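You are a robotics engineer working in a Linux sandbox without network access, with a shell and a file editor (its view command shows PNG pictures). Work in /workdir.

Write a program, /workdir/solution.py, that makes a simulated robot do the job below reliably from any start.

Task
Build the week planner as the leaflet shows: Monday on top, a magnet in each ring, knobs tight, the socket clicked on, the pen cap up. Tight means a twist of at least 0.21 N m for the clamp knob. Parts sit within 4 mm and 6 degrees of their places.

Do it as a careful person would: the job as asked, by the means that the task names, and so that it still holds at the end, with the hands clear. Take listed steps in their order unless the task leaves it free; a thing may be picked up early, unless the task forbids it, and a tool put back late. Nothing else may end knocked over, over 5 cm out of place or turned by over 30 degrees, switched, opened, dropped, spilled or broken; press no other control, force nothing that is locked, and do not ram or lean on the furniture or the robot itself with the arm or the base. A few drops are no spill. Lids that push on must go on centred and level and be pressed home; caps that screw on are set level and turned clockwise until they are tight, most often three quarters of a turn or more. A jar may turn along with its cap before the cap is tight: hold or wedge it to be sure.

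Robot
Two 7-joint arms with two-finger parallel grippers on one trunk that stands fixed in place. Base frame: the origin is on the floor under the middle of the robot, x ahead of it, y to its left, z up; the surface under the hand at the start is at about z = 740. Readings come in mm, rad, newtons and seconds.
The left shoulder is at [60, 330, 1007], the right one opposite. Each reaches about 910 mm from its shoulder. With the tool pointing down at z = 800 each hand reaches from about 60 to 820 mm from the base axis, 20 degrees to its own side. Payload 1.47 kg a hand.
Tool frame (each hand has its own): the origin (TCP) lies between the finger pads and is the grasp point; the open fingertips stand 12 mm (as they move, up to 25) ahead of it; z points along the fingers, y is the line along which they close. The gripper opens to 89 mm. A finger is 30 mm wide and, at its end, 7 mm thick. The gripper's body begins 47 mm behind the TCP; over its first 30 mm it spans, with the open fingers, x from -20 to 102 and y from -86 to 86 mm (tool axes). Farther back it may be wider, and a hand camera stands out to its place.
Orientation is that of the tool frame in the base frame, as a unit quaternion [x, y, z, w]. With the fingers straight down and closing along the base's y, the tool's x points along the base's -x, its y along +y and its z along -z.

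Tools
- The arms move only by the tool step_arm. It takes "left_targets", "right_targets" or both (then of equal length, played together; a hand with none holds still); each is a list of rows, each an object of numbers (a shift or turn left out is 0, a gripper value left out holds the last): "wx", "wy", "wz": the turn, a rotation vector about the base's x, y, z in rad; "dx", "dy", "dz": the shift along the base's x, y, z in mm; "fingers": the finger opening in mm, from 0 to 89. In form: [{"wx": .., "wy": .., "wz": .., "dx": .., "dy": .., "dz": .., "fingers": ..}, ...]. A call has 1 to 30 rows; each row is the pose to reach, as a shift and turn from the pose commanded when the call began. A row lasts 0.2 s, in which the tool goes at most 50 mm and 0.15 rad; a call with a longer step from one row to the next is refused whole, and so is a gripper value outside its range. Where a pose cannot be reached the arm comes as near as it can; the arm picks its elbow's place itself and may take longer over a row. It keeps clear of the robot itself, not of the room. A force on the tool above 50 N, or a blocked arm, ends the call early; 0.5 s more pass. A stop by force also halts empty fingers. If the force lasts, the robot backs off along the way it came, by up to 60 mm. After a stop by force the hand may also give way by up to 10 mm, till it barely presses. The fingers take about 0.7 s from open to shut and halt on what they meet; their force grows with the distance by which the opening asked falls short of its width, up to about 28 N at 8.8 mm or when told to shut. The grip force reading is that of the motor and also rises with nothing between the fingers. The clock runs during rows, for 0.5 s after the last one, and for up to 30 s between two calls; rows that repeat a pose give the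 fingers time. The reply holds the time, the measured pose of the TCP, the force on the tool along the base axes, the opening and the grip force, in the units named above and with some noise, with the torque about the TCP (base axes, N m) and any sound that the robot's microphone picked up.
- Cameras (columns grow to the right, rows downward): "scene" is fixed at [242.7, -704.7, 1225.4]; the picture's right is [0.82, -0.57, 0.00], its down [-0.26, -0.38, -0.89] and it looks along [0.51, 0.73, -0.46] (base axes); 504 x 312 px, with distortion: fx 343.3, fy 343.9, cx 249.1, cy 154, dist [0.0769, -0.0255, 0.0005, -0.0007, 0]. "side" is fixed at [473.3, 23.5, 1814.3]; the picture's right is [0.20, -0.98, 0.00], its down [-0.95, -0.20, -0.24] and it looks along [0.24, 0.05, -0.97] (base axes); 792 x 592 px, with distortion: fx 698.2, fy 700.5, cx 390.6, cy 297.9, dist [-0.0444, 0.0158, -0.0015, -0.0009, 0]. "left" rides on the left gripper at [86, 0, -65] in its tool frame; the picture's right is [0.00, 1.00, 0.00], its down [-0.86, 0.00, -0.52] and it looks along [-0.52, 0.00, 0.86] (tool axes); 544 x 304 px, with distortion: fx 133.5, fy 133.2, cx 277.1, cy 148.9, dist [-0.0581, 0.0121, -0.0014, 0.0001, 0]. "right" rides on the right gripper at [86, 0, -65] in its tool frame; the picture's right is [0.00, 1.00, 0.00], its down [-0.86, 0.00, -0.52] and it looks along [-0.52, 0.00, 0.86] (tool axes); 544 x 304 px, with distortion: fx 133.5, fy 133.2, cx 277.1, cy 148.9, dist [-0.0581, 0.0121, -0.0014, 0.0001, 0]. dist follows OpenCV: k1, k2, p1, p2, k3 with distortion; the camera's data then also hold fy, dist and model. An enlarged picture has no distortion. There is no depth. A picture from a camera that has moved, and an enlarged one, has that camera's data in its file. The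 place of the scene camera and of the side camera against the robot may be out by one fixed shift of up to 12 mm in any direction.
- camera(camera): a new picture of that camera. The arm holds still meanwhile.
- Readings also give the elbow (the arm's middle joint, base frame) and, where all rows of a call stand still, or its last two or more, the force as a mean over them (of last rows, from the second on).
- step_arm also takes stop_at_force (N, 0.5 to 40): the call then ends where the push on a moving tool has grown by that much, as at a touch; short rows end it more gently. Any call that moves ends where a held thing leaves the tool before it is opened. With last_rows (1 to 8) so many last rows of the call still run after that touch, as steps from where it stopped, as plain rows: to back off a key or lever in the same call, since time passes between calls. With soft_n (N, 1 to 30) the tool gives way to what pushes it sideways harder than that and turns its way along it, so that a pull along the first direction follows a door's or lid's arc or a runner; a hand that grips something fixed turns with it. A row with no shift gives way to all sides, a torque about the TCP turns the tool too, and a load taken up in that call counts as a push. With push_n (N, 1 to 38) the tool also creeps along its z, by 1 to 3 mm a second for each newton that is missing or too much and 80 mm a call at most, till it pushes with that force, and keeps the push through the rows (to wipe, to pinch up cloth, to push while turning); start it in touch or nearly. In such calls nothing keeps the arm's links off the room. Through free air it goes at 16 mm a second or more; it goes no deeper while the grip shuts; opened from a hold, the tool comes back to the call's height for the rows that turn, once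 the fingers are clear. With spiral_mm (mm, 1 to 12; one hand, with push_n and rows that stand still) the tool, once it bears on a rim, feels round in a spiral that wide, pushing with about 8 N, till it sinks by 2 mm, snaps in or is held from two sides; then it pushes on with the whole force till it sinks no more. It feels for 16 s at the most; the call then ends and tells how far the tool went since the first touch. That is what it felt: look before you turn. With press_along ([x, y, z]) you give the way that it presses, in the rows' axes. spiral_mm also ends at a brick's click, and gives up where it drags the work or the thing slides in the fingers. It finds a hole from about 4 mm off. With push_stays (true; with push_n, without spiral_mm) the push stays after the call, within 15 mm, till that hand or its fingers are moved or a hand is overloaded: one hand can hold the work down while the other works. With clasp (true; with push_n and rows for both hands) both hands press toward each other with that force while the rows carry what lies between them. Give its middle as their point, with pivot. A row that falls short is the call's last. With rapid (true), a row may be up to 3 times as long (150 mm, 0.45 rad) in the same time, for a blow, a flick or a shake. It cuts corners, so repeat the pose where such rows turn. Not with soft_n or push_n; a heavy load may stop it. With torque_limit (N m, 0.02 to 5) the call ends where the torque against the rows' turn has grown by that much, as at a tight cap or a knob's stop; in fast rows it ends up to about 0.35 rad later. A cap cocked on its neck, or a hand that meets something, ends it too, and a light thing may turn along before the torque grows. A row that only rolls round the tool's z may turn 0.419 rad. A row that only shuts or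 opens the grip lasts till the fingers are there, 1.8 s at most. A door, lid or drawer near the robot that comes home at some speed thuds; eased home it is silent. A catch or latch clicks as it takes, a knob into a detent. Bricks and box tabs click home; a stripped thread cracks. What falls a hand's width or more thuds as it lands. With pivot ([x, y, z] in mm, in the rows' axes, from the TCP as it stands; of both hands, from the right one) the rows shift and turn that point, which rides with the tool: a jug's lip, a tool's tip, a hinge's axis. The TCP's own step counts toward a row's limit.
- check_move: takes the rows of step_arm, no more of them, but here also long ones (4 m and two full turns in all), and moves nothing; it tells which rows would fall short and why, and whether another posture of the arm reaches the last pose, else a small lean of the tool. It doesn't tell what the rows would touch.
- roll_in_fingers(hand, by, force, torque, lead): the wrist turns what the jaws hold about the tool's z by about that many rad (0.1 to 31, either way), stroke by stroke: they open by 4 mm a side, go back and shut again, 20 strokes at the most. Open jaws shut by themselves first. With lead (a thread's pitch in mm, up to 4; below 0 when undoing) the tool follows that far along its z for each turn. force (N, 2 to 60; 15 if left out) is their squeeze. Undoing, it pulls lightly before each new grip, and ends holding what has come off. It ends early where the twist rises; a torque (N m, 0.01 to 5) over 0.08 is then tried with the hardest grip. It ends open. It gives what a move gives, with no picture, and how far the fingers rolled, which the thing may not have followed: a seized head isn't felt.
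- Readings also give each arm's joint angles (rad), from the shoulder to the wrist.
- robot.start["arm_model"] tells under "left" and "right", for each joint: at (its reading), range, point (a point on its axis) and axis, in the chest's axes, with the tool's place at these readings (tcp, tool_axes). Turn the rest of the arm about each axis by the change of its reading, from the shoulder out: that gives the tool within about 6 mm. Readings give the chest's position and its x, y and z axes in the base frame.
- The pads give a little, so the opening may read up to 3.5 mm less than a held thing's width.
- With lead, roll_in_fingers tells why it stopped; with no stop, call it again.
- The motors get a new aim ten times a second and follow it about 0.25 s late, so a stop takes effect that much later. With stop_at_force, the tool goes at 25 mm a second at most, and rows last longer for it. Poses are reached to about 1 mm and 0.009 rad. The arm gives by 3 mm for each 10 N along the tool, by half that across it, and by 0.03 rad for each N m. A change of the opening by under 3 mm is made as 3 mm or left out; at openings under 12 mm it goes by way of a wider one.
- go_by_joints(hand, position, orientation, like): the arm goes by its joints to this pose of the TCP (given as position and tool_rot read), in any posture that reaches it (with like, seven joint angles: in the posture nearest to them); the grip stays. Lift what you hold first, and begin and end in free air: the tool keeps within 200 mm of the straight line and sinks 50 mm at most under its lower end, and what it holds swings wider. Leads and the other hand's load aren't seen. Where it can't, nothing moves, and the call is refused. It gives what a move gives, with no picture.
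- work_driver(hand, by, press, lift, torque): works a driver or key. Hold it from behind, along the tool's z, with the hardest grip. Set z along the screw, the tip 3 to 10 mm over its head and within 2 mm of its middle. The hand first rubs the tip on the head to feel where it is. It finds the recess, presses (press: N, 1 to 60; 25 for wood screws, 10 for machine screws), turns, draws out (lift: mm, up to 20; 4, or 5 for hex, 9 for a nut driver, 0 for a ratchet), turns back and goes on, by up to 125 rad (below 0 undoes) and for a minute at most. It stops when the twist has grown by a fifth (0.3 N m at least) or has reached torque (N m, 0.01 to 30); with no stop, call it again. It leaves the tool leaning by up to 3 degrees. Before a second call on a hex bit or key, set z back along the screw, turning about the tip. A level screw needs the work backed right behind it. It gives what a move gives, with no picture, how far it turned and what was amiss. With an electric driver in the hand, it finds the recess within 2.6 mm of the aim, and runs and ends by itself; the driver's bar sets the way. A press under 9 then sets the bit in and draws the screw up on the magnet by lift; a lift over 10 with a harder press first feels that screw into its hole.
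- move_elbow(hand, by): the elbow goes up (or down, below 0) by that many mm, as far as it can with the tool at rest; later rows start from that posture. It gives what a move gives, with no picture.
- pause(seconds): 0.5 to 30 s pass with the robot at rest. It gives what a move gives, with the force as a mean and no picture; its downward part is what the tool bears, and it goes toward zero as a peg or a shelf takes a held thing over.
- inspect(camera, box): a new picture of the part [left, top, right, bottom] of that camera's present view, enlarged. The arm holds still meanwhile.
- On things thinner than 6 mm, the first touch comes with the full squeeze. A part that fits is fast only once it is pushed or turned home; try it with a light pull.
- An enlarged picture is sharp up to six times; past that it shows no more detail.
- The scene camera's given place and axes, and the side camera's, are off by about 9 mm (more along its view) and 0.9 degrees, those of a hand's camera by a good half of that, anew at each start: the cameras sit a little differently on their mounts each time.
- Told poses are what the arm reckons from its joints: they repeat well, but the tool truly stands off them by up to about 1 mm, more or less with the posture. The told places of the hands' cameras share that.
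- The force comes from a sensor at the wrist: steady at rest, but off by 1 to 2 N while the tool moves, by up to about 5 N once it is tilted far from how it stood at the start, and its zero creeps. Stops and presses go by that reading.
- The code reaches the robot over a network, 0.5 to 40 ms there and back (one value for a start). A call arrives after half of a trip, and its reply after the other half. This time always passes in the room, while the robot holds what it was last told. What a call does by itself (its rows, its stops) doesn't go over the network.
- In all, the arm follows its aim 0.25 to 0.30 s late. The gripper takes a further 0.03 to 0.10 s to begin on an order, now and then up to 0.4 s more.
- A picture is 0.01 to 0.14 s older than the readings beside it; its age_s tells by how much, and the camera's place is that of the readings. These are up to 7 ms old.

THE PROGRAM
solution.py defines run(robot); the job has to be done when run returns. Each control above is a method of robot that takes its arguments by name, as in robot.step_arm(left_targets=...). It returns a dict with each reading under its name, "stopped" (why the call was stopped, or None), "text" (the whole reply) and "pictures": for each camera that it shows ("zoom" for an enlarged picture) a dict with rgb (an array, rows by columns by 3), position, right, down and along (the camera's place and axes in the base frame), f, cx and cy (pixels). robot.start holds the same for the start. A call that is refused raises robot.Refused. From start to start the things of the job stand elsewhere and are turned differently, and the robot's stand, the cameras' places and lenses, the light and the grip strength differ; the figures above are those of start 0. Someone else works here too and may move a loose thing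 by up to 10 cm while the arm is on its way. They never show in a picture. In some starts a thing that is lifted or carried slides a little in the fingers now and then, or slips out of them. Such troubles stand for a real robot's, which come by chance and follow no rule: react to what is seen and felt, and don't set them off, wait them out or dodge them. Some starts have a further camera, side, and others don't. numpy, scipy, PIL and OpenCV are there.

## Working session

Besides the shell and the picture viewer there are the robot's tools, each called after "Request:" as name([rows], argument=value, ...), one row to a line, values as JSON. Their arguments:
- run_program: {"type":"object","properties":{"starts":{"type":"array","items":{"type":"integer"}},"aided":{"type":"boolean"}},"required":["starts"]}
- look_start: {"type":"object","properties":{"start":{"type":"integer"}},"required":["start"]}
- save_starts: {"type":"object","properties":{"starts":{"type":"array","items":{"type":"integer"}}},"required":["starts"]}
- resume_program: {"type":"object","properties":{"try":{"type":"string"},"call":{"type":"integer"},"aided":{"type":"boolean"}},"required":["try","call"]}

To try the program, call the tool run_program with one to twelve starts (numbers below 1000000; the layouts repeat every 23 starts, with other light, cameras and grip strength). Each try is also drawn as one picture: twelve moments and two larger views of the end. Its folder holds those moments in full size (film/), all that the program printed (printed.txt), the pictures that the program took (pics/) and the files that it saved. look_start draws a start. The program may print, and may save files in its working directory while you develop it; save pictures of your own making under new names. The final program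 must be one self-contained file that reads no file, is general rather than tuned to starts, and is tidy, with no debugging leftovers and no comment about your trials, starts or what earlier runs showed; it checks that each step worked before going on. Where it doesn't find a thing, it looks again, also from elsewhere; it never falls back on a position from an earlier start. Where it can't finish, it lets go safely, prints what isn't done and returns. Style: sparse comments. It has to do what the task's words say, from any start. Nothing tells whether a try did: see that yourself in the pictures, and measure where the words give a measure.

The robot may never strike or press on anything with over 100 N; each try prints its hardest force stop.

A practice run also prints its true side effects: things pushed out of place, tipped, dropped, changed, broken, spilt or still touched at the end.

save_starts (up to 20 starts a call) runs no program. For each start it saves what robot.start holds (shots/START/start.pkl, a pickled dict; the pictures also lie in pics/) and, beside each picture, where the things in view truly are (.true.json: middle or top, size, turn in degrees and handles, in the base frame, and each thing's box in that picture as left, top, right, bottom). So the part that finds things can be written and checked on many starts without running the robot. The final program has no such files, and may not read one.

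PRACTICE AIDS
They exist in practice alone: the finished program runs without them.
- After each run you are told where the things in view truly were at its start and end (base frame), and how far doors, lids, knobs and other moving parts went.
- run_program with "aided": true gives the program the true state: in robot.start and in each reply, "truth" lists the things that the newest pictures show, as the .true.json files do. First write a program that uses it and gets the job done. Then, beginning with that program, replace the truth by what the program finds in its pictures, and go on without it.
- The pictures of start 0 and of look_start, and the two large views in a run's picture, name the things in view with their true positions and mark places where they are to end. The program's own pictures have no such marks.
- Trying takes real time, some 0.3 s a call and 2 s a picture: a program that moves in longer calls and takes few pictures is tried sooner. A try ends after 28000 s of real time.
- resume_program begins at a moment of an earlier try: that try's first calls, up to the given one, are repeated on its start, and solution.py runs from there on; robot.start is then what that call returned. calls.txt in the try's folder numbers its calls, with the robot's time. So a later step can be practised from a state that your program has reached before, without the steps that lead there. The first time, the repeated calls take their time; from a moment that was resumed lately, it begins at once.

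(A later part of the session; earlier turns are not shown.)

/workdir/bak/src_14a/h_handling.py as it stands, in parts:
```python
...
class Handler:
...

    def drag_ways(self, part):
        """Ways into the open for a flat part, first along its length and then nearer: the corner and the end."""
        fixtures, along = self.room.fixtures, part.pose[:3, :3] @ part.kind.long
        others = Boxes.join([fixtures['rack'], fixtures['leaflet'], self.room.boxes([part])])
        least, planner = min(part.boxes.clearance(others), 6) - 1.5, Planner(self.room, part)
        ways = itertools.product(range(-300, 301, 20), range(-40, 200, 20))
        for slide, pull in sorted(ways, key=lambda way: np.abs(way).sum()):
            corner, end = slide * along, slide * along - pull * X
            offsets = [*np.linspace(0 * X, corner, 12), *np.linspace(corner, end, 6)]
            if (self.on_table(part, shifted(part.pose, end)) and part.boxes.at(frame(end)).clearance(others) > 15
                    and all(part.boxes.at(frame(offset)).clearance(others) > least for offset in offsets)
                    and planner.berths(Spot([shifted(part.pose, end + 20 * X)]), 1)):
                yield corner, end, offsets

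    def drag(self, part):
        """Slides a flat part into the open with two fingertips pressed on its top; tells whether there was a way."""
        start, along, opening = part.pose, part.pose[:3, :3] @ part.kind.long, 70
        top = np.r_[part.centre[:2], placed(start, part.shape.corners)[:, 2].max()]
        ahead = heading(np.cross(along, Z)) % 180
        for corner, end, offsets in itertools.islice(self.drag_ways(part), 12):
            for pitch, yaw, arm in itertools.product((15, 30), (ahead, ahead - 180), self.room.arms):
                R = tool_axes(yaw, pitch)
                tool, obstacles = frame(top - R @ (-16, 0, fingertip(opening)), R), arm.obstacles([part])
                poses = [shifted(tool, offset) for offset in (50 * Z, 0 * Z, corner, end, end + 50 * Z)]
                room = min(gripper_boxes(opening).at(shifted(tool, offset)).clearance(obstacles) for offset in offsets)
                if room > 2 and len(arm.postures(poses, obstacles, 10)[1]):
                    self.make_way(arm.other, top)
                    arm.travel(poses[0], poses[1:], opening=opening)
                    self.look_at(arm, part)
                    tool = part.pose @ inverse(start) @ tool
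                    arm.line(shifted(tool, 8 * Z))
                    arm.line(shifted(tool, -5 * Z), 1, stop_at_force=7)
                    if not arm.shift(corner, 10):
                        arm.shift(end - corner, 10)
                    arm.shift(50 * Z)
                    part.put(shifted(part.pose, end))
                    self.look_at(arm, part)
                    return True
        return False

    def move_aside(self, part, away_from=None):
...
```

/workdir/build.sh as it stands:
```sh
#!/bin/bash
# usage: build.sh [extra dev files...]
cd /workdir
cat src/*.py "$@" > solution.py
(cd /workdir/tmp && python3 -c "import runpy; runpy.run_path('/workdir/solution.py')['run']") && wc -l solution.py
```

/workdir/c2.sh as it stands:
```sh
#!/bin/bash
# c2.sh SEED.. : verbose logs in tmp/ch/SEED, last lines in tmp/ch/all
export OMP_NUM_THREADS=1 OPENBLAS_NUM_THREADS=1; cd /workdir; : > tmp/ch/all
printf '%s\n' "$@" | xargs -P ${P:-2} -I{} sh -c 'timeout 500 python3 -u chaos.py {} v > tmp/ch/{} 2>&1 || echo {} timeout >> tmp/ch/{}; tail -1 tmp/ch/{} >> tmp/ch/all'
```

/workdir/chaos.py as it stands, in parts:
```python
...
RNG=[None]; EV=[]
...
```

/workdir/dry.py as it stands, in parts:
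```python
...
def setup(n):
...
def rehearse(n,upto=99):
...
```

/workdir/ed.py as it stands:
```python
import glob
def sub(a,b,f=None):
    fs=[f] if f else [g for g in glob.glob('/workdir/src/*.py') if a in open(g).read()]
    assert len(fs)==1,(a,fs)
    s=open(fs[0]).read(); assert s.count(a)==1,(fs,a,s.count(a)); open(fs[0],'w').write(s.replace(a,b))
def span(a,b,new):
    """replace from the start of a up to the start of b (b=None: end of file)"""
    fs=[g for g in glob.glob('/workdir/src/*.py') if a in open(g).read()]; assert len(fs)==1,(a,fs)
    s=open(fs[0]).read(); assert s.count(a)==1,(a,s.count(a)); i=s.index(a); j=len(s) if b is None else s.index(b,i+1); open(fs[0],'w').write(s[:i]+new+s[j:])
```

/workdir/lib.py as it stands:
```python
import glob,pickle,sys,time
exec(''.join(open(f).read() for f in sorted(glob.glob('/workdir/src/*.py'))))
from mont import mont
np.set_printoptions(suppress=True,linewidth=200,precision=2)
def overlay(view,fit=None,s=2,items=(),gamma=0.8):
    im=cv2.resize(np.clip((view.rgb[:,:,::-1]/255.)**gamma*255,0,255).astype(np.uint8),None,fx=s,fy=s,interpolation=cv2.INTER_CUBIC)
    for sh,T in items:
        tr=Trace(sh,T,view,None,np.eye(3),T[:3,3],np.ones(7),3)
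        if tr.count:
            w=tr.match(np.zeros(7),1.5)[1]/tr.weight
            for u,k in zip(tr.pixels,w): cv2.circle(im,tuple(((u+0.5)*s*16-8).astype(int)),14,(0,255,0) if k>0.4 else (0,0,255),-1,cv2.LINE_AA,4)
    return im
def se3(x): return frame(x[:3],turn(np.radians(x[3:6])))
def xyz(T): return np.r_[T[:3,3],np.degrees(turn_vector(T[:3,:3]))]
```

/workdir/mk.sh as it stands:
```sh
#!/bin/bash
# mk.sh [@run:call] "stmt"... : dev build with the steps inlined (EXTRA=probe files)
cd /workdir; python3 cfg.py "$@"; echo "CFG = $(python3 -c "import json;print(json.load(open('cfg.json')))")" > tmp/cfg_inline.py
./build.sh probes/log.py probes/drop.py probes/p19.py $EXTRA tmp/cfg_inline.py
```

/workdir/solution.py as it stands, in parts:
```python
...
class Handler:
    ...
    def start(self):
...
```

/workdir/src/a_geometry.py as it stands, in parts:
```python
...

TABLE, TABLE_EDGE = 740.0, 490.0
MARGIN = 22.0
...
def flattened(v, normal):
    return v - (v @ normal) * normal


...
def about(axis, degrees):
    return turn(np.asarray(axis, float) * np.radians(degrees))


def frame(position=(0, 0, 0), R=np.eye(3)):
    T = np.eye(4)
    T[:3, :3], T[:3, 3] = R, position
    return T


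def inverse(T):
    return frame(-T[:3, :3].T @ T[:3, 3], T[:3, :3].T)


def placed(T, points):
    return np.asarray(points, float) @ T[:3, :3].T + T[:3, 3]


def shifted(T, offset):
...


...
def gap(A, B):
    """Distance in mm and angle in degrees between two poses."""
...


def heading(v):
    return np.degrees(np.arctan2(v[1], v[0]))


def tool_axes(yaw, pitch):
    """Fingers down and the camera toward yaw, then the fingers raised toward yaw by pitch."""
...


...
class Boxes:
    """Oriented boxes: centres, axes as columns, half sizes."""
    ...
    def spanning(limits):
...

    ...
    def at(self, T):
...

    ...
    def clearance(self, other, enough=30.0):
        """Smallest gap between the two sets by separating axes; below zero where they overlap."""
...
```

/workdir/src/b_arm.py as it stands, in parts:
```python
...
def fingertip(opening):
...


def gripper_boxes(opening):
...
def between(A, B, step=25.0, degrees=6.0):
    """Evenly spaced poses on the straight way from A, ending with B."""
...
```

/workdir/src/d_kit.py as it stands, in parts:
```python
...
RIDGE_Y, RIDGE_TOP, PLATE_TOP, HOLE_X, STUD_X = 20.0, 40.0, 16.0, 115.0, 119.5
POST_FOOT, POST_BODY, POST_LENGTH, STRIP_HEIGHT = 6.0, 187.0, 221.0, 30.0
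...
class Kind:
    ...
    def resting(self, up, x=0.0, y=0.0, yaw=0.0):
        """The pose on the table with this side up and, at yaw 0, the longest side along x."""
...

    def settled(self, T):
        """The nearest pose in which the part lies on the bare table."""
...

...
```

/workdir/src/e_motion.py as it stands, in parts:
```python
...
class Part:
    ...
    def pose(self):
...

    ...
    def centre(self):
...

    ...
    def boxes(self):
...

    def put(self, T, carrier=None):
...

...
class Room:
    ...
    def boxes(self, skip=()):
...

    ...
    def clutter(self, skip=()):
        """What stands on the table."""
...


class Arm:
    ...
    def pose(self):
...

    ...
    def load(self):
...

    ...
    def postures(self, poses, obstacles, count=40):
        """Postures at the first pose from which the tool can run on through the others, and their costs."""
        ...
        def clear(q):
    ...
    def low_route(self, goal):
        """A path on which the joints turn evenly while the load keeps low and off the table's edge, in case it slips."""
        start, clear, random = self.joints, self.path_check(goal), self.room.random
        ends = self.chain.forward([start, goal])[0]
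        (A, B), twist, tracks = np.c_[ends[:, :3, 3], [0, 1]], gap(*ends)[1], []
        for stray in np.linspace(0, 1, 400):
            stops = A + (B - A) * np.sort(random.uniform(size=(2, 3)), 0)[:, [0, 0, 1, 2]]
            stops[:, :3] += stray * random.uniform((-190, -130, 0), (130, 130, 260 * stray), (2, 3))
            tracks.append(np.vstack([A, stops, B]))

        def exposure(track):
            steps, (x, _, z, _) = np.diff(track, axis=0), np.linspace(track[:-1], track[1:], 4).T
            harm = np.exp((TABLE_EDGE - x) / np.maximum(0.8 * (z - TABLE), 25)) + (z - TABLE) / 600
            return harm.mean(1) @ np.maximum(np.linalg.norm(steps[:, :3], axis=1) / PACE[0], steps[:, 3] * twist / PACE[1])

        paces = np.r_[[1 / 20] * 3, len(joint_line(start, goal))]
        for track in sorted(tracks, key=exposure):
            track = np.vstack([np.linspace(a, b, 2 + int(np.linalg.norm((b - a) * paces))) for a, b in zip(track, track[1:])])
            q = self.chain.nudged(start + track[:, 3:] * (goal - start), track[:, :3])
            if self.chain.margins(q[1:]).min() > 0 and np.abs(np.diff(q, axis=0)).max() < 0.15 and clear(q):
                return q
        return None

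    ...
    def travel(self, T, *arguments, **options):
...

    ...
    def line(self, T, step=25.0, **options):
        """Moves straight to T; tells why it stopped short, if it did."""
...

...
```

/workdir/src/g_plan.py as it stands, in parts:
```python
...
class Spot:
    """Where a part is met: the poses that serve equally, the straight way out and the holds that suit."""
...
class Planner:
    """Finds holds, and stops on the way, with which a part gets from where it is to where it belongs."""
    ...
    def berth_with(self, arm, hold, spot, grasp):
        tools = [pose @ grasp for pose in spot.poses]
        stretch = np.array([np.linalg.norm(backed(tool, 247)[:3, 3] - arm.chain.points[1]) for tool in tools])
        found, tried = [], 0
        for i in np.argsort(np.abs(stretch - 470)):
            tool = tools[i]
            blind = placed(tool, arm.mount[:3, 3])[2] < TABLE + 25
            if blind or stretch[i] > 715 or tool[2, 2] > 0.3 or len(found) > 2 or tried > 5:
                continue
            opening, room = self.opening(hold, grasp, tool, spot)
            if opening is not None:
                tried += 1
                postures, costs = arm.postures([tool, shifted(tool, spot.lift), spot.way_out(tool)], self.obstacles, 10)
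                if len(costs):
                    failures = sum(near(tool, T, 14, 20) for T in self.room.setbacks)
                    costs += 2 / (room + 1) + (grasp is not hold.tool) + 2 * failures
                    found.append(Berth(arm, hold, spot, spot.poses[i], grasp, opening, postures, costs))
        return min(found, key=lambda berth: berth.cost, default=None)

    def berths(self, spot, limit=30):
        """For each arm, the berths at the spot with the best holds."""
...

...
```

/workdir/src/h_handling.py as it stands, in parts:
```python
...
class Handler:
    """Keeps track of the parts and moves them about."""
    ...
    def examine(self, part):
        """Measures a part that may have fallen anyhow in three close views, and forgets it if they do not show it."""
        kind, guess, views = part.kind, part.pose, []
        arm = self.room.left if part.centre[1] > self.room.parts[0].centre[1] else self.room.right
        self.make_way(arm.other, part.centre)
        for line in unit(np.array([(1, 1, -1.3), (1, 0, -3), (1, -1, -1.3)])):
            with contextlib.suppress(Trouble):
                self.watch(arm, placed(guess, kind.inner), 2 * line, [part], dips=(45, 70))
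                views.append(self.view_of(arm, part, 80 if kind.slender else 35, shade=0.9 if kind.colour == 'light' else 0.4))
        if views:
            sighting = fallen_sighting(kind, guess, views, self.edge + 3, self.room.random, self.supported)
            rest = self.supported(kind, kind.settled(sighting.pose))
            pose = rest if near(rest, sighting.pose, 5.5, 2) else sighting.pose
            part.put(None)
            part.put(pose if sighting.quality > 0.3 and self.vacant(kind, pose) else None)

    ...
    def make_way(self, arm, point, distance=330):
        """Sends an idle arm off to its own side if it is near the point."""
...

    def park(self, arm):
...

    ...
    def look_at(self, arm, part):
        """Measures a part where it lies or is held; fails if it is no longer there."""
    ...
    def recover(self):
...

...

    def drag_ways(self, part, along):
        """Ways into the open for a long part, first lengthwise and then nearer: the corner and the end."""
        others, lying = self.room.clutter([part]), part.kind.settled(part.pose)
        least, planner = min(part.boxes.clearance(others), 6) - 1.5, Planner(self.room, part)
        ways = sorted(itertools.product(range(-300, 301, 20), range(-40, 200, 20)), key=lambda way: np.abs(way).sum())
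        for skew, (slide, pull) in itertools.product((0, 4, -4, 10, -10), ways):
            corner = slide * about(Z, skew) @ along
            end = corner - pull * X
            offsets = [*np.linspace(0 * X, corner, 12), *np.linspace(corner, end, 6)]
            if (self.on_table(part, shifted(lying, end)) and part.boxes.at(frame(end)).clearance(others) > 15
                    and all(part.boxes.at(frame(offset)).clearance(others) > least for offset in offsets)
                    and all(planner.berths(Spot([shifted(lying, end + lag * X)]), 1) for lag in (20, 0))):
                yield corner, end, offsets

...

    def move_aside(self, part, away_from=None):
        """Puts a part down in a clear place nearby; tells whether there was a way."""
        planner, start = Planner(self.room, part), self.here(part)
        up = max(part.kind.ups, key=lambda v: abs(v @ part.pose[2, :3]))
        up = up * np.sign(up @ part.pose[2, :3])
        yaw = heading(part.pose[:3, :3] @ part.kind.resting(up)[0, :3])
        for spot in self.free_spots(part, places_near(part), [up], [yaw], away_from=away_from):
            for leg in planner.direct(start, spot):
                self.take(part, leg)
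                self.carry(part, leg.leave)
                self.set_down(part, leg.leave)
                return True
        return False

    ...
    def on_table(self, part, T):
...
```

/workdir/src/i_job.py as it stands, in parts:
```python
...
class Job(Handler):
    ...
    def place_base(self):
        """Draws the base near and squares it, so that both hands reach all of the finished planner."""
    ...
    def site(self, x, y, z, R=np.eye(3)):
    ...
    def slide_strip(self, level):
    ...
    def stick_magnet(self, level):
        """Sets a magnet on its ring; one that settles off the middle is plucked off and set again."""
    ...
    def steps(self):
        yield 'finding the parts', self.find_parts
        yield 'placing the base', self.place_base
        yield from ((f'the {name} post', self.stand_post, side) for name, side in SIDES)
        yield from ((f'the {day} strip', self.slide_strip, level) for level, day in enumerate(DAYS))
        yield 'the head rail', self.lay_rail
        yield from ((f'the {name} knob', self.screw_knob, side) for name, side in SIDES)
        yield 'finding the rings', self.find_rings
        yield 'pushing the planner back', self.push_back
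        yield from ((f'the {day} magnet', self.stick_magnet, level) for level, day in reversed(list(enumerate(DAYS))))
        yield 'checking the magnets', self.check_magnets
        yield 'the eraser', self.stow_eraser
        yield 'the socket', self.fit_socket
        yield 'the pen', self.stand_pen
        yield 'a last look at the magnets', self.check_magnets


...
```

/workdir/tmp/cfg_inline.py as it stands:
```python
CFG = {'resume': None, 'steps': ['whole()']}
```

```bash
cd /workdir && cat > e10.py <<'E'
from ed import *
sub("def heading(v):","""def close_to(A, B, distance, angle):
    return bool(np.all(np.less(gap(A, B), (distance, angle))))


def heading(v):""")
sub("rest if near(rest,","rest if close_to(rest,")
sub("sum(near(tool, T, 14, 20)","sum(close_to(tool, T, 14, 20)")
sub("""            harm = np.exp((TABLE_EDGE - x) / np.maximum(0.8 * (z - TABLE), 25)) + (z - TABLE) / 600
""","""            scatter = np.maximum((0.8 if rolls else 0.3) * (z - TABLE), 25)
            harm = np.exp((TABLE_EDGE - x) / scatter) + (not rolls) * np.exp((x - OUT_OF_REACH) / scatter) + (z - TABLE) / 600
""")
sub("""        for stray in np.linspace(0, 1, 400):
""","""        rolls = self.load[0].kind.round
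        for stray in np.linspace(0, 1, 400):
""")
sub("TABLE, TABLE_EDGE = 740.0, 490.0","TABLE, TABLE_EDGE, OUT_OF_REACH = 740.0, 490.0, 760.0")
sub("keeps low and off the table's edge, in case it slips","keeps low and over the table, in case it slips")
E
python3 e10.py; cat > t65.py <<'E'
"""flat strip landings"""
from chaos import *
import copy
def trial(n):
    r=RNG[0]=np.random.default_rng(n); lay=n%23; level=int(r.integers(5))
    job=setup(lay); room=job.room
    if lay not in CACHE:
        job.place_base(); CACHE[lay]=[p.pose for p in room.parts]
    for p,T in zip(room.parts,CACHE[lay]): p.put(T)
    job.reserved=Boxes.spanning([(-150,150),(-75,200),(0,40)]).at(job.base.pose)
    for p,s in zip(job.posts,(1,-1)): p.put(job.site(s*HOLE_X,RIDGE_Y,POST_FOOT,about(Z,90+90*s)),job.base)
    for l in range(level): job.strips[l].put(job.site(0,RIDGE_Y,RIDGE_TOP+30*l),job.base)
    part=job.strips[level]; others=room.clutter([part]); k=part.kind
    while True:
        T=k.resting([Y,-Y][r.integers(2)],r.uniform(540,810),r.uniform(0,330),-90+r.normal()*15)
        if k.shape.boxes.at(T).clearance(others)>1 and placed(T,k.shape.corners)[:,0].min()>490: break
    part.put(T); job.park(room.left); job.park(room.right); EV.clear(); t0=time.time(); ok='OK'; room.robot.takes=0
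    try: job.slide_strip(level)
    except Trouble as e:
        try: job.recover(); job.slide_strip(level)
        except Trouble as e: ok='FAIL'
    print(n,ok,'L',level,'base',job.base.pose[:2,3].round(),placed(T,k.shape.middle)[:2].round(),round(heading(T[:3,0])),'takes',room.robot.takes,*dict.fromkeys(EV),'%.0fs'%(time.time()-t0),flush=True)
CACHE={}
import chaos; Handler.take=chaos._take2; Handler.look_in_hand=nop; Handler.drag=dry._drag if 'v' not in sys.argv else Handler.drag
for n in sys.argv[1:]:
    if n.isdigit(): trial(int(n))
E
export OMP_NUM_THREADS=1 OPENBLAS_NUM_THREADS=1; (timeout 500 python3 t65.py $(seq 0 23 230) $(seq 5 23 235) > tmp/a.txt 2>&1 & timeout 500 python3 t65.py $(seq 1 23 230) $(seq 8 23 238) > tmp/b.txt 2>&1; wait); cat tmp/a.txt tmp/b.txt | cut -c1-170
```

```text
0 OK L 4 base [624.  36.] [801.   5.] -66 takes 2 16s
23 OK L 0 base [624.  36.] [794.   4.] -110 takes 2 12s
46 OK L 2 base [624.  36.] [768.   2.] -78 takes 2 11s
69 OK L 0 base [624.  36.] [738. 157.] -74 takes 2 13s
92 FAIL L 2 base [624.  36.] [773.  53.] -133 takes 0 !Wednesday strip is out of reach 7s
115 OK L 3 base [624.  36.] [762.   0.] -103 takes 2 10s
138 FAIL L 3 base [624.  36.] [800.  16.] -84 takes 0 !Tuesday strip is out of reach 17s
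161 FAIL L 4 base [624.  36.] [798. 218.] -87 takes 1 !Monday strip is out of reach 27s
184 OK L 1 base [624.  36.] [792.  27.] -78 takes 2 12s
207 OK L 0 base [624.  36.] [736.  40.] -97 takes 2 26s
230 FAIL L 2 base [624.  36.] [808. 132.] -102 takes 1 !Wednesday strip is out of reach 22s
5 FAIL L 3 base [640.  20.] [731.   0.] -91 takes 0 !Tuesday strip is out of reach 11s
28 FAIL L 3 base [640.  20.] [800. 113.] -99 takes 0 !Tuesday strip is out of reach 14s
51 FAIL L 1 base [640.  20.] [785. 261.] -86 takes 1 !Thursday strip is out of reach 14s
74 OK L 0 base [640.  20.] [753.   7.] -85 takes 2 23s
97 OK L 0 base [640.  20.] [804.  59.] -104 takes 2 24s
120 FAIL L 1 base [640.  20.] [771. 221.] -100 takes 2 !Thursday strip is out of reach 14s
143 FAIL L 4 base [640.  20.] [772. 146.] -103 takes 1 !Monday strip is out of reach 17s
166 FAIL L 4 base [640.  20.] [794.   6.] -89 takes 0 !Monday strip is out of reach 16s
189 OK L 1 base [640.  20.] [763.  46.] -97 takes 2 10s
212 OK L 0 base [640.  20.] [752.  57.] -93 takes 2 10s
235 OK L 3 base [640.  20.] [750.  88.] -84 takes 2 21s
1 OK L 2 base [632.  20.] [743.  49.] -81 takes 2 11s
24 OK L 1 base [632.  20.] [732. 135.] -77 takes 2 7s
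47 OK L 0 base [632.  20.] [729. 141.] -67 takes 2 20s
70 FAIL L 3 base [632.  20.] [803.  97.] -88 takes 0 !Tuesday strip is out of reach 14s
93 OK L 4 base [632.  20.] [757.  89.] -97 takes 2 26s
116 FAIL L 1 base [632.  20.] [789. 141.] -90 takes 1 !Thursday strip is out of reach 16s
139 OK L 2 base [632.  20.] [560. 313.] -75 takes 2 3s
162 OK L 2 base [632.  20.] [760.   1.] -77 takes 2 24s
185 OK L 1 base [632.  20.] [787.  76.] -78 takes 2 26s
208 OK L 4 base [632.  20.] [795.  90.] -99 takes 2 24s
Traceback (most recent call last):
  File "/workdir/t65.py", line 26, in <module>
    if n.isdigit(): trial(int(n))
                    ~~~~~^^^^^^^^
  File "/workdir/t65.py", line 17, in trial
    part.put(T); job.park(room.left); job.park(room.right); EV.clear(); t0=time.time(); ok='OK'; room.robot.takes=0
                                      ~~~~~~~~^^^^^^^^^^^^
  File "<string>", line 1611, in park
lib.Trouble: the right arm cannot get out of the way
```

```bash
cd /workdir && cat > e11.py <<'E'
from ed import *
span("    def drag_ways(self, part, along):","    def move_aside(",'''    def drag_ways(self, part):
        """Ways into the open for a long part, each as a shift along its length and a shift toward the robot."""
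        others, lying = self.room.clutter([part]), part.kind.settled(part.pose)
        least, planner = min(part.boxes.clearance(others), 6) - 1.5, Planner(self.room, part)
        ways = itertools.product(range(-400, 401, 20), range(-40, 200, 20), (0, 4, -4, 10, -10))
        for length, pull, skew in sorted(ways, key=lambda way: np.abs(way) @ (1, 1, 10)):
            slide = length * about(Z, skew) @ lying[:3, :3] @ part.kind.long
            end = slide - pull * X
            offsets = [*np.linspace(0 * X, slide, 12), *np.linspace(slide, end, 6)]
            if ((length or not skew) and self.on_table(part, shifted(lying, end))
                    and part.boxes.at(frame(end)).clearance(others) > 15
                    and all(part.boxes.at(frame(offset)).clearance(others) > least for offset in offsets)
                    and all(planner.berths(Spot([shifted(lying, end + lag * X)]), 1) for lag in (12, 0))):
                yield [shift for shift in (slide, -pull * X) if shift.any()]

    def drag_stance(self, part, start, shift):
        """An arm, a tool pose in the part's frame and an opening with which fingertips on its top can shift it."""
        corners, along = placed(start, part.shape.corners), flattened(start[:3, :3] @ part.kind.long, Z)
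        top = np.r_[placed(start, part.shape.middle)[:2], corners[:, 2].max()]
        tip, obstacles = 0.3 * np.ptp(corners @ along) * along, self.room.obstacles([part])
        stances = [(top + s * tip, tool_axes(heading(along) + yaw, pitch), 70)
                   for s in (0, 1, -1) for pitch in (15, 30, 45) for yaw in (90, -90)]
        stances += [(top - 1.2 * s * tip, tool_axes(heading(s * tip) + yaw, pitch), 8)
                    for yaw in (0, 35, -35) for pitch in (30, 50) for s in (1, -1)]
        for (point, R, opening), arm in itertools.product(stances, self.room.arms):
            tool, hand = frame(point - R @ (-16, 0, fingertip(opening)), R), gripper_boxes(opening)
            poses = [shifted(tool, offset) for offset in (50 * Z, 0 * Z, shift, shift + 50 * Z)]
            if (R[0, 2] > -0.2 and all(hand.at(T).clearance(obstacles) > 2 for T in [tool, *between(tool, poses[2], 25)])
                    and len(arm.postures(poses, obstacles, 10)[1])):
                return arm, inverse(start) @ tool, opening
        return None

    def drag(self, part):
        """Slides a long part into the open with two fingertips pressed on its top; tells whether there was a way."""
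        for shifts in itertools.islice(self.drag_ways(part), 25 if part.kind.slender else 0):
            starts = part.pose, shifted(part.pose, shifts[0])
            stances = [self.drag_stance(part, *leg) for leg in zip(starts, shifts)]
            if all(stances):
                break
        else:
            return False
        for shift, (arm, stance, opening) in zip(shifts, stances):
            tool = self.tried = part.pose @ stance
            self.make_way(arm.other, part.centre)
            arm.travel(shifted(tool, 50 * Z), [tool, shifted(tool, shift), shifted(tool, shift + 50 * Z)], opening=opening)
            self.look_at(arm, part)
            arm.line(shifted(part.pose @ stance, 8 * Z))
            arm.shift(-13 * Z, 1, stop_at_force=7)
            arm.shift(shift, 10)
            arm.shift(50 * Z)
            part.put(part.kind.settled(shifted(part.pose, shift)))
            self.look_at(arm, part)
        return True

''')
E
python3 e11.py; sed -i 's/part.put(T); job.park(room.left); job.park(room.right); EV/part.put(T); EV/; s/    if lay not in CACHE:/    job.park(room.right)\n    if lay not in CACHE:/; s/job.place_base(); CACHE/job.place_base(); job.stand_clear(); CACHE/' t65.py
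export OMP_NUM_THREADS=1 OPENBLAS_NUM_THREADS=1; (timeout 500 python3 t65.py 92 138 161 230 70 116 0 46 > tmp/a.txt 2>&1 & timeout 500 python3 t65.py 5 28 51 120 143 166 235 > tmp/b.txt 2>&1; wait); cat tmp/a.txt tmp/b.txt | cut -c1-170
```

```text
92 FAIL L 2 base [624.  36.] [730.  18.] -75 takes 0 !Wednesday strip is out of reach 6s
138 OK L 3 base [624.  36.] [773. 195.] -96 takes 2 9s
161 FAIL L 4 base [624.  36.] [771. 146.] -101 takes 1 !Monday strip is out of reach 28s
230 OK L 2 base [624.  36.] [741. 109.] -79 takes 2 19s
70 OK L 3 base [632.  20.] [803.  97.] -88 takes 2 8s
116 OK L 1 base [632.  20.] [744. 111.] -92 takes 2 7s
0 OK L 4 base [624.  36.] [753.  79.] -90 takes 2 8s
46 OK L 2 base [624.  36.] [792.  28.] -90 takes 2 10s
5 OK L 3 base [640.  20.] [775.   6.] -109 takes 2 8s
28 OK L 3 base [640.  20.] [792. 174.] -85 takes 2 8s
51 FAIL L 1 base [640.  20.] [752.  72.] -102 takes 0 !Thursday strip is out of reach 8s
120 FAIL L 1 base [640.  20.] [758. 121.] -108 takes 0 !Thursday strip is out of reach 4s
143 FAIL L 4 base [640.  20.] [752. 104.] -105 takes 0 !Monday strip is out of reach 7s
166 OK L 4 base [640.  20.] [803. 109.] -79 takes 2 14s
235 FAIL L 3 base [640.  20.] [782. 116.] -116 takes 0 !Tuesday strip is out of reach 8s
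```

```bash
cd /workdir && cat > e12.py <<'E'
from ed import *
sub('''each as a shift along its length and a shift toward the robot."""''','''each as a shift to the side and a shift toward the robot."""''')
sub("range(-40, 200, 20), (0, 4, -4, 10, -10))","range(-40, 200, 20), (0, 5, -5, 12, -12, 25, -25))")
sub("slide = length * about(Z, skew) @ lying[:3, :3] @ part.kind.long","slide = length * about(Z, skew) @ Y")
E
python3 e12.py; sed -i 's/    while True:/    r=np.random.default_rng(n+1000)\n    while True:/' t65.py
export OMP_NUM_THREADS=1 OPENBLAS_NUM_THREADS=1; (timeout 500 python3 t65.py $(seq 0 23 230) $(seq 5 23 235) > tmp/a.txt 2>&1 & timeout 500 python3 t65.py $(seq 1 23 230) $(seq 8 23 238) > tmp/b.txt 2>&1; wait); cat tmp/a.txt tmp/b.txt | grep -c OK;  cat tmp/a.txt tmp/b.txt | grep -v OK | cut -c1-170
```

```text
38
23 FAIL L 0 base [624.  36.] [762.  88.] -113 takes 0 !Friday strip is out of reach 18s
74 FAIL L 0 base [640.  20.] [778. 116.] -102 takes 0 !Friday strip is out of reach 21s
208 FAIL L 4 base [632.  20.] [804. 155.] -120 takes 1 !Monday strip is out of reach 35s
54 FAIL L 1 base [632.  28.] [757. 159.] -111 takes 1 !Thursday strip is out of reach 14s
100 FAIL L 3 base [632.  28.] [772. 132.] -98 takes 1 !Tuesday strip is out of reach 23s
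```

```bash
cd /workdir && sed -n 196,255p src/d_kit.py; cat probes/p19.py | head -60; export OMP_NUM_THREADS=1; python3 t13.py 075_start13 075_start5 075_start1
```

```text
    points = [(x, 0, 10) for x in (-60, -30, 0, 30, 60)]
    return kind.pinch(Y, 22, points, -Z, 45, (6, 1, -4)).pinch(Z, 20, points, Y, 180, (7,), 1.5)


def knob_kind():
    shape = Shape(1.5).cone((14.2, 15), (0, 0.8), rims=(True, False)).cone((15, 15), (0.8, 13.2), rims=(False, False))
    shape.cone((15, 14.2), (13.2, 14), rims=(False, True)).loop(circle(5.1, 14), Z).loop(circle(5.1, 0), -Z)
    kind = Kind(shape, 'dark', [Z, X], True, 1)
    kind.spins = [flip @ spin for flip in kind.lookalikes for spin in kind.spins]
    for slant in (45, 135, 225, 315):
        kind.pinch(Y, 30, [(0, 0, 7)], about(Y, slant) @ Z, 15, (0,), 1.0, corner=12)
        kind.pinch(Y, 30, [(0, 0, 7)], about(Y, slant) @ Z, 0, (0,), 1.5)
    for face in (-Z, Z):
        kind.pinch(Y, 30, [(0, 0, 7)], face, 15, (-1.5,), 0.5)
    return kind.pinch(Y, 30, [(0, 0, 7)], -Z, 180, (4,))


def magnet_kind():
    shape = Shape(1.5).cone((11, 11), (0, 3.4))
    for radii, heights in (((11, 6.9), (3.4, 6)), ((6.9, 6.9), (6, 16.7)), ((6.9, 8), (16.7, 18.6))):
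        shape.cone(radii, heights, rims=(False, False))
    shape.cone((8, 8), (18.6, 22.6), rims=(False, True))
    kind = Kind(shape, 'red', [Z, (1, 0, -0.16)], True, 1).pinch(Y, 16, [(0, 0, 20)], -Z, 45, (11, 7, 4))
    kind.pinch(Y, 16, [(4.7, 0, 20)], about(Y, 10) @ -Z, 0, (11.5,), 0.1)
    kind.pinch(Y, 16, [(0, 0, 27)], -kind.ups[1], 30, (5, 3, 0), 1.5).pinch(Y, 22, [(0, 0, 2)], Z, 60, (6,), 2.0)
    kind.pinch(Y, 16, [(0, 0, 20.5)], -Z, 75, (2,), 2.5, corner=11).pinch(Y, 22, [(0, 0, 2)], Z, 75, (3,), 2.5, corner=9)
    return kind.pinch(Z, 23, [(0, 0, 11.3)], X, 0, (3, 1), 2.5, corner=11)


def eraser_kind():
    shape = Shape().box((-34.6, 34.6), (-16.3, 16.3), (0.3, 6)).box((-35, 35), (-16.7, 16.7), (6, 25.5))
    kind = Kind(shape, 'light', [Z, Y], symmetry=2, finish='two-tone')
    for side in (-1, 1):
        kind.mark((-28, 28), (16.7 * side,) * 2, (2.5, 4), side * Y, 'darker')
        kind.mark((35 * side,) * 2, (-12, 12), (2.5, 4), side * X, 'darker')
    kind.mark((-28, 28), (-12, 12), (0, 0), -Z, 'light', 0).mark((-28, 28), (-12, 12), (25.5, 25.5), Z, 'light')
    kind.pinch(X, 70, [(0, 0, 17)], -Z, 180, (8, 3, -3))
    return kind.pinch(Y, 33, [(0, 0, 15)], -Z, 180, (9, 3, -3)).pinch(Z, 26, [(0, 0, 13)], Y, 180, (9, 3))


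def socket_kind():
    shape = Shape(1.5).cone((12.9, 12.9), (0.2, 47.8)).loop(circle(8.7, 47.8), Z).loop(circle(7, 0.2), -Z)
    kind = Kind(shape, 'teal', [Z, X], True, 1).pinch(Y, 26, [(0, 0, 34)], -Z, 180, (10, 5))
    return kind.pinch(Y, 26, [(0, 0, 24)], X, 60, (4,), 2.5, corner=8).pinch(Z, 48, [(0, 0, 24)], X, 0, (5,), 3.0, corner=7)


def pen_kind():
    shape = Shape().cone((7.75, 7.75), (0.5, 133.3)).cone((7.75, 7.75), (94, 100))
    kind = Kind(shape, 'purple', [X], True, 1, cradle=CRADLE_FLOOR).mark((-2, 2), (-2, 2), (96, 98), None, 'purple', 0)
    return kind.pinch(Y, 16, [(0, 0, z) for z in (67, 82)], -Z, 180, (4, 2.5, 1))


def cradle_under(pen):
    pegs = [(x, y, (0, 10)) for x in ((-54, -46), (46, 54)) for y in ((-12.5, -8.5), (8.5, 12.5))]
    T = frame((*pen.centre[:2], TABLE), about(Z, heading(pen.pose[:3, 2])))
    return Boxes.spanning([((-55, 55), (-13.5, 13.5), (0, CRADLE_FLOOR)), *pegs]).at(T)
import json
CREEP, _touch, HELD = [], Job.touch_on, [None]
def touch_on(self, magnet, seat):
    arm = magnet.carrier; out = seat[:3, 2]; W = []
    def weigh(): w = Arm.weigh(arm); W.append((w[0], (magnet.pose - seat)[:3, 3])); return w
    arm.weigh = weigh
    try: R = _touch(self, magnet, seat); r = R[1] > 0.15 + 0.28 * round(5 - (seat[2, 3] - 795) / 30)
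    finally: del arm.weigh
    f, d = W[1][0] - W[0][0], W[1][1]
    CREEP.append('%s%s g%.1f F%.1f,%.1f' % ('' if magnet.hold is HELD[0] else arm.hand[0].upper() + '%.0f' % magnet.hold.tool[2, 3], 'ON' if r else '-', d @ out, f @ out, f[2]) + (' P%.1f,%.1f' % ((arm.wrench[0] - W[0][0]) @ out, (arm.wrench[0] - W[0][0])[2]) if r else '')); HELD[0] = magnet.hold = Hold(magnet.hold.tool, magnet.hold.width, 0)
    if time.time() - T0 > LIMIT[0]: raise RuntimeError('time')
    return R
Job.touch_on, LIMIT = touch_on, [1e9]
_follow = Handler.follow_base
def follow(self, arm, part, points):
    v = _follow(self, arm, part, points)
    if CREEP and part.carrier is not arm:
        level = min(self.rings, key=lambda l: abs(self.strips[l].centre[2] - part.centre[2])); ring = self.strips[level].pose @ self.rings[level]; t = ''
        m, s = (min((t for t in TRUTH.get('things', []) if w in t['name']), key=lambda t: np.linalg.norm(t['centre'] - ring[:3, 3]), default=None) for w in ('magnet', 'strip'))
        if m and s: t = f"{((m['centre'] - ring[:3, 3]) - (s['centre'] - self.strips[level].centre)).round(1)} t{m['tilt']}"
        say('  MAGNET', level, *CREEP, t, 'base', truly(self.base)); CREEP.clear()
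    return v
Handler.follow_base = follow
def stray(job, level, dx, dz):
    real = job.stick_magnet
    def stick(l):
        if l != level or DONE.get(l): return real(l)
        ring = job.rings[l]; job.rings[l] = shifted(ring, np.array([dx, 0, dz]))
        try: real(l); DONE[l] = 1
        finally: job.rings[l] = ring
    Job.stick_magnet = lambda self, l: stick(l)
DONE, _gather = {}, Job.gather_strays
def gather(self):
    before = {m: m.pose for m in self.magnets}; r = _gather(self); out = []
    for m in self.magnets:
        if m.rides(self.base):
            l = min(self.rings, key=lambda l: abs(self.strips[l].centre[2] - m.centre[2])); out.append(f'{l}:{(m.pose - self.strips[l].pose @ self.rings[l])[:3, 3].round(1)}')
    say('  MAGNETS empty', r, *out); return r
Job.gather_strays = gather
def fussy(n, limit):
    global MAGNET_MISSES; LIMIT[0] = limit
    MAGNET_MISSES = (0,) * n + MAGNET_MISSES
_click = Job.click_socket
def click(self):
    rec = []
    def c(*a, **k): r = Room.call(self.room, *a, **k); rec.append(max((a.wrench[0][2], a.pose[2, 3]) for a in self.room.arms)); return r
    self.room.call = c
    try: return _click(self)
    finally: del self.room.call; say('  socket', self.room.snaps, ' '.join('%.0f:%.1f' % (f, z - TABLE) for f, z in rec if f > 3))
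Job.click_socket = click
def crash(): say('CRASH', ' | '.join(l.strip() for l in traceback.format_exc().split('\n') if '~~' not in l and '^^' not in l)[-500:])
def main(robot):
    global Job
    cfg = CFG
    job = make_job(robot, cfg.get('resume')); N = int(os.getcwd().split('start')[-1])
    for line in [l for l in cfg['steps'] if 'stray(' in l]: exec(line, dict(globals(), job=job, N=N)); cfg['steps'].remove(line)
    S = list(job.steps()); attempt = job.attempt
    def logged(step, *a):
        i = next(i for i, s in enumerate(S) if s[1:] == (step, *a))
        say('STEP', i, S[i][0], 't', round(job.room.readings['t']), 'real', round(time.time() - T0)); attempt(step, *a); checkpoint(job, '')
075_start13 10s post MISSING; Thursday strip MISSING; Wednesday strip d4.4 x[-0. -1. -0.] z[-0.  0. -1.]; pen MISSING; socket MISSING; magnet d4.1 x[ 1.  0. -0.] z[-0.  0. -1.]; magnet d2.9 x[ 0.1 -0.1  1. ] z[-0.9  0.5  0.2]; magnet MISSING; magnet MISSING; magnet MISSING; eraser d13.2 x[ 0.9  0.4 -0. ] z[ 0.4 -0.9  0. ]; knob d125.1 x[ 0. -0.  1.] z[-0.8  0.6  0. ]; knob d112.9 x[ 0. -0.  1.] z[-0.9  0.3  0. ]
075_start5 9s base d2.5 x[ 0.1  1.  -0. ] z[-0.  0.  1.]; head rail MISSING; post MISSING; post MISSING; Friday strip MISSING; Wednesday strip MISSING; Monday strip d1.6 x[ 0.1 -1.  -0. ] z[ 0.  0. -1.]; pen MISSING; socket MISSING; magnet d4.5 x[ 1.  0. -0.] z[-0.  0. -1.]; magnet d4.4 x[ 1. -0. -0.] z[-0.  0. -1.]; magnet d3.1 x[ 1.  0. -0.] z[-0. -0. -1.]; magnet MISSING; magnet MISSING; eraser d10.7 x[ 1.  0. -0.] z[ 0. -1.  0.]; knob d53.5 x[ 0. -0.  1.] z[-1.  0.  0.]; knob d124.3 x[ 0. -0.  1.] z[-0.8  0.6  0. ]
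075_start1 10s base MISSING; head rail d2.4 x[1. 0. 0.] z[ 0. -1. -0.]; post MISSING; Thursday strip MISSING; Wednesday strip d4.6 x[ 0. -1. -0.] z[-0. -0.  1.]; pen MISSING; socket MISSING; magnet d8.1 x[ 1. -0. -0.] z[-0. -0. -1.]; magnet d4.7 x[0.1 0.1 1. ] z[ 0.9  0.5 -0.2]; magnet d3.2 x[ 0.1 -0.1  1. ] z[ 0.9 -0.5 -0.2]; magnet MISSING; magnet MISSING; eraser d10.8 x[ 1.  -0.3 -0. ] z[-0.3 -1.   0. ]; knob d121.8 x[ 0. -0.  1.] z[-0.8  0.6  0. ]; knob d58.4 x[-0. -0.  1.] z[1. 0. 0.]
```

```bash
cd /workdir && export OMP_NUM_THREADS=1; ls runs | tail -22 | tr '\n' ' '; python3 t13.py 074_start1 074_start8 073_start2010; sed -n 60,80p probes/p19.py; df -h /workdir | tail -1
```

```text
073_start2010 073_start2016 073_start2017 073_start2019 074_start1 074_start2000 074_start2003 074_start2020 074_start2022 074_start8 075_start0 075_start1 075_start12 075_start13 075_start2000 075_start2005 075_start2018 075_start2020 075_start3000 075_start3010 075_start3015 075_start5 074_start1 10s Wednesday strip d4.6 x[ 0. -1.  0.] z[-0.  0.  1.]
074_start8 10s post d32.5 x[ 0.  0. -1.] z[-1.  -0.1 -0. ]
073_start2010 10s post d1.0 x[-0.  0. -1.] z[ 1.   0.1 -0. ]
        say('STEP', i, S[i][0], 't', round(job.room.readings['t']), 'real', round(time.time() - T0)); attempt(step, *a); checkpoint(job, '')
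    job.attempt = logged
    def go(*ix):
        for i in ix: job.attempt(*S[i][1:])
    def whole(first=0):
        global Job
        real, Job, job.steps = Job, lambda robot: job, lambda: S[first:]
        try: src_run(robot)
        finally: Job = real
        say('END t', round(job.room.readings['t']), 'real', round(time.time() - T0))
    def once(*ix):
        for i in ix:
            try: S[i][1](*S[i][2:])
            except (Trouble, DeadEnd): [job.free_hand(a) for a in job.room.arms]
    def tolerant(first=0):
        for i in range(first, len(S)):
            try: go(i)
            except (Trouble, DeadEnd) as e:
                say('FAILED', i, e); print('FAILED', i, e)
                if i < 10: break
                job.recover()
/dev/vda        252G  8.2G   73G  11% /
```

```bash
cd /workdir && grep -m1 found runs/074_start8/dev.txt | cut -c1-200; grep TROUBLE runs/074_start8/dev.txt | ./sq; grep TROUBLE runs/073_start2010/dev.txt | ./sq; for r in runs/075*; do echo -n "$r: "; grep TROUBLE $r/dev.txt | sed 's/TROUBLE //; s/the //g' | head -8 | tr '\n' ';' | cut -c1-330; echo; done
```

```text
[32] found 8 13 27.3 base [713  63 761]; head [ 675 -271  751]; post [ 703 -215  751]; post [ 588 -155  751]; Frid [716 355 759]; Thur [556 357 755]; Wedn [860 355 755]; Tues [520 287 755]; Mond [643 
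[103] TROUBLE the post lies another way round
[219] TROUBLE the post is not where it was
[640] TROUBLE the base is not where it was
[701] TROUBLE the base is not where it was
[1098] TROUBLE the magnet is not where it was
[191] TROUBLE the post lies another way round
[768] TROUBLE the knob is not between the fingers
runs/075_start0: [78] right arm was stopped on its way;[814] magnet is not where it was;[1261] right arm was stopped on its way;[1774] left arm was stopped on its way;

runs/075_start1: [861] magnet is not where it was;[1146] right arm was stopped on its way;[1956] magnet is not where it was;[1987] magnet is not where it was;[2018] magnet is not where it was;[2049] magnet is not where it was;[2080] magnet is not where it was;[2106] magnet is not where it was;

runs/075_start12: 
runs/075_start13: [825] magnet is not where it was;[1418] pen lies another way round;[1454] something is in way of pen;[1488] something is in way of pen;[1527] pen is not between fingers;[1561] pen lies another way round;[1596] pen lies another way round;[1629] pen lies another way round;

runs/075_start2000: [722] magnet is not where it was;[781] base is not where it was;

runs/075_start2005: [480] left arm was stopped on its way;

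runs/075_start2018: [46] magnet is not between fingers;

runs/075_start2020: [60] right arm was stopped on its way;[953] right arm was stopped on its way;

runs/075_start3000: [991] right arm was stopped on its way;[1075] right arm was stopped on its way;

runs/075_start3010: [997] magnet is not where it was;

runs/075_start3015: [62] magnet is not between fingers;

runs/075_start5: [438] left arm was stopped on its way;[499] Monday strip is out of reach;[528] Monday strip is out of reach;[552] Monday strip is out of reach;[579] Monday strip is out of reach;[606] Monday strip is out of reach;[634] Monday strip is out of reach;[660] Monday strip is out of reach;
```

```bash
cd /workdir && grep -B7 -A3 "not between" runs/075_start2018/dev.txt runs/075_start3015/dev.txt -h | cut -c1-230; grep -B8 -A4 "base is not" runs/075_start2000/dev.txt | cut -c1-200
```

```text
[0] STEP 0 finding the parts t 0 real 1
[32] found 8 13 65.9 base [749  70 761]; head [ 755 -283  750]; post [ 663 -216  751]; post [ 713 -161  751]; Frid [716 357 759]; Thur [540 354 755]; Wedn [772 371 755]; Tues [623 331 759]; Mond [659 342 759]; pen [826 321 749]; s
[32] STEP 1 placing the base t 29 real 88
[32] TAKE magnet left c3.7 h[ 0.  0. 33.] o36 [577  32 774] z[-0.  0. -1.] x[ 1.  0. -0.] -> [542 200 773] z[ 0.  0. -1.] x[1. 0. 0.]
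[41]   see magnet [14] q 0.60 s 0.60 n 158 mm 0.30 d [ 0.23 -0.89 -0.03] [0.01 0.06 0.34]
[46] TROUBLE the magnet is not between the fingers
[68] EXAMINE magnet True [621.  65. 751.] up [-0.  0.  1.] moved [ 1. 86.] q [0.6] [21, 22, 23] true[ 0.7 -0.7  0.7] y-58 t0 mm 0.30 11s
[68] found 15 20 12.7 magn [621  65 751]
[68] TAKE magnet left c3.4 h[ 0.  0. 33.] o36 [621  65 773] z[-0. -0. -1.] x[ 0.4 -0.9 -0. ] -> [522 200 773] z[ 0.  0. -1.] x[ 0.4 -0.9  0. ]
--
[41]   see magnet [16] q 0.34 s 0.34 n 101 mm 0.30 d [-0.16 -0.11 -0.24] [ 0.03 -0.02 -0.  ]
[41]   held 15.1 true[ 0.1  0.4 -0.6] y-84 t0
[49]   see magnet [17] q 0.34 s 0.34 n 101 mm 0.30 d [-0.03 -0.06 -0.05] [-0.02  0.04  0.  ]
[49]   see magnet [17] q 0.35 s 0.35 n 101 mm 0.30 d [-0.03 -0.3  -0.37] [0.02 0.04 0.  ]
[54]   see magnet [18] q 0.60 s 0.60 n 148 mm 0.30 d [ 0.88 -0.01  0.37] [-0.05 -0.03 -0.33]
[54] TAKE magnet right c3.9 h[ 0.  0. 33.] o36 [619 -28 773] z[ 0.  0. -1.] x[ 1. -0.  0.] -> [ 522 -280  773] z[ 0.  0. -1.] x[0.9 0.5 0. ]
[57]   see magnet [19] q 0.62 s 0.62 n 160 mm 0.30 d [-0.91 -0.44  0.07] [0.04 0.07 0.07]
[62] TROUBLE the magnet is not between the fingers
[95] EXAMINE magnet True [594.  23. 752.] up [ 0. -0.  1.] moved [ 22. 180.] q [0.65] [26, 27, 28] true[0.4 0.  0. ] y-98 t0 mm 0.30 18s
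[95] found 20 25 19.8 magn [594  23 752]
[95] TAKE magnet right c4.3 h[-3.  0. 33.] o36 [590  22 774] z[ 0.25  0.07 -0.97] x[0.9 0.3 0.3] -> [ 522 -277  773] z[ 0.   -0.26 -0.97] x[ 0.  -1.   0.3]
[754]   see magnet [120] q 0.24 s 0.24 n 104 mm 0.30 d [-0.66  0.24 -0.65] [-0.01 -0.04  0.01]
[756]   see magnet [121] q 0.27 s 0.27 n 104 mm 0.30 d [ 0.18 -0.03 -0.07] [ 0.   -0.05  0.  ]
[756]   see magnet [121] q 0.29 s 0.29 n 104 mm 0.30 d [ 0.87 -0.22 -0.64] [0.07 0.25 0.  ]
[756]   held 15.1 true[-0.1 -0.1 -0.4] y-115 t0
[760]   see magnet [122] q 0.23 s 0.24 n 104 mm 0.30 d [0.14 0.   0.23] [ 0.   -0.08  0.01]
[760]   see magnet [122] q 0.25 s 0.26 n 104 mm 0.30 d [0.6  0.03 0.87] [-0.   -0.    0.01]
[761]   site 123 q 0.75 n 346 d [-1.56 -0.39 -0.44] [-0.01 -0.26  0.06] eye [619.  29. 811.]
[781]   site 124 q 0.18 n 329 d [-3.28 -0.01 -3.87] [ 0.03 -0.22 -0.14] eye [631.  29. 816.]
[781] TROUBLE the base is not where it was
[785]   see magnet [125] q 0.19 s 0.19 n 104 mm 0.30 d [ 0.11 -0.04 -0.01] [-0.02 -0.05  0.  ]
[785]   see magnet [125] q 0.27 s 0.27 n 102 mm 0.30 d [ 1.12 -0.65 -0.85] [-2.39 -4.12 -0.02]
[790]   see magnet [126] q 0.64 s 0.64 n 165 mm 0.30 d [ 0.44 -0.31 -0.58] [ 0.02 -0.06  0.64]
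[814] EXAMINE magnet True [ 602. -141.  751.] up [ 0. -0.  1.] moved [1. 0.] q [0.59] [133, 134, 135] true[-0.  -0.4  0.7] y-131 t0 mm 0.30 11s
```

```bash
cd /workdir && cat > t66.py <<'E'
from dry import *
for n in map(int,sys.argv[1:]):
    job=rehearse(n); out=[]
    for level in range(5):
        m=min(job.magnets,key=lambda m:abs(m.centre[2]-job.strips[level].centre[2])); m.put(m.kind.resting(Z,570,-150))
        try: job.stick_magnet(level); out.append('ok')
        except (Trouble,DeadEnd) as e: out.append(f'{level}:{e}'); job.recover(); m.put(job.strips[level].pose@job.rings[level],job.base)
    print(n,out,flush=True)
E
export OMP_NUM_THREADS=1 OPENBLAS_NUM_THREADS=1; (timeout 550 python3 t66.py 1 13 > tmp/a.txt 2>&1 & timeout 550 python3 t66.py 5 9 > tmp/b.txt 2>&1; wait); cat tmp/a.txt tmp/b.txt | cut -c1-250
```

```text
1 [732.  20.] 2:2 4:2 11:2 20:2 501 66s
1 ['ok', 'ok', '2:there is no way to bring the magnet to its place', 'ok', 'ok']
13 [734.  28.] 1:3 2:2 11:2 491 64s
13 ['ok', 'ok', '2:there is no way to bring the magnet to its place', 'ok', 'ok']
5 [730.  20.] 1:2 2:2 11:2 20:2 490 63s
5 ['ok', 'ok', '2:there is no way to bring the magnet to its place', 'ok', 'ok']
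9 [734.  44.] 1:5 2:2 11:2 20:2 567 74s
9 ['ok', 'ok', '2:there is no way to bring the magnet to its place', 'ok', 'ok']
```

```bash
cd /workdir && cat > e13.py <<'E'
from ed import *
sub("""        yield 'the pen', self.stand_pen
""","""        yield 'checking the magnets again', self.check_magnets
        yield 'the pen', self.stand_pen
""")
E
python3 e13.py; ./c2.sh 304 305 306 401 402 403; cut -c1-260 tmp/ch/all
```

```text
305 OK 626 79s
304 FAIL 8:fell Monday[709 -11]u[0. 0. 1.]; !Monday strip is out of reach short:4 nolow:4 326 184s
306 OK nolow:6 799 111s
402 OK 582 67s
401 OK nolow:11 672 95s
403 OK 657 70s
```

```bash
cd /workdir && cp -r src bak/src_16a && ./mk.sh "whole()"
```

```text
2659 solution.py
```

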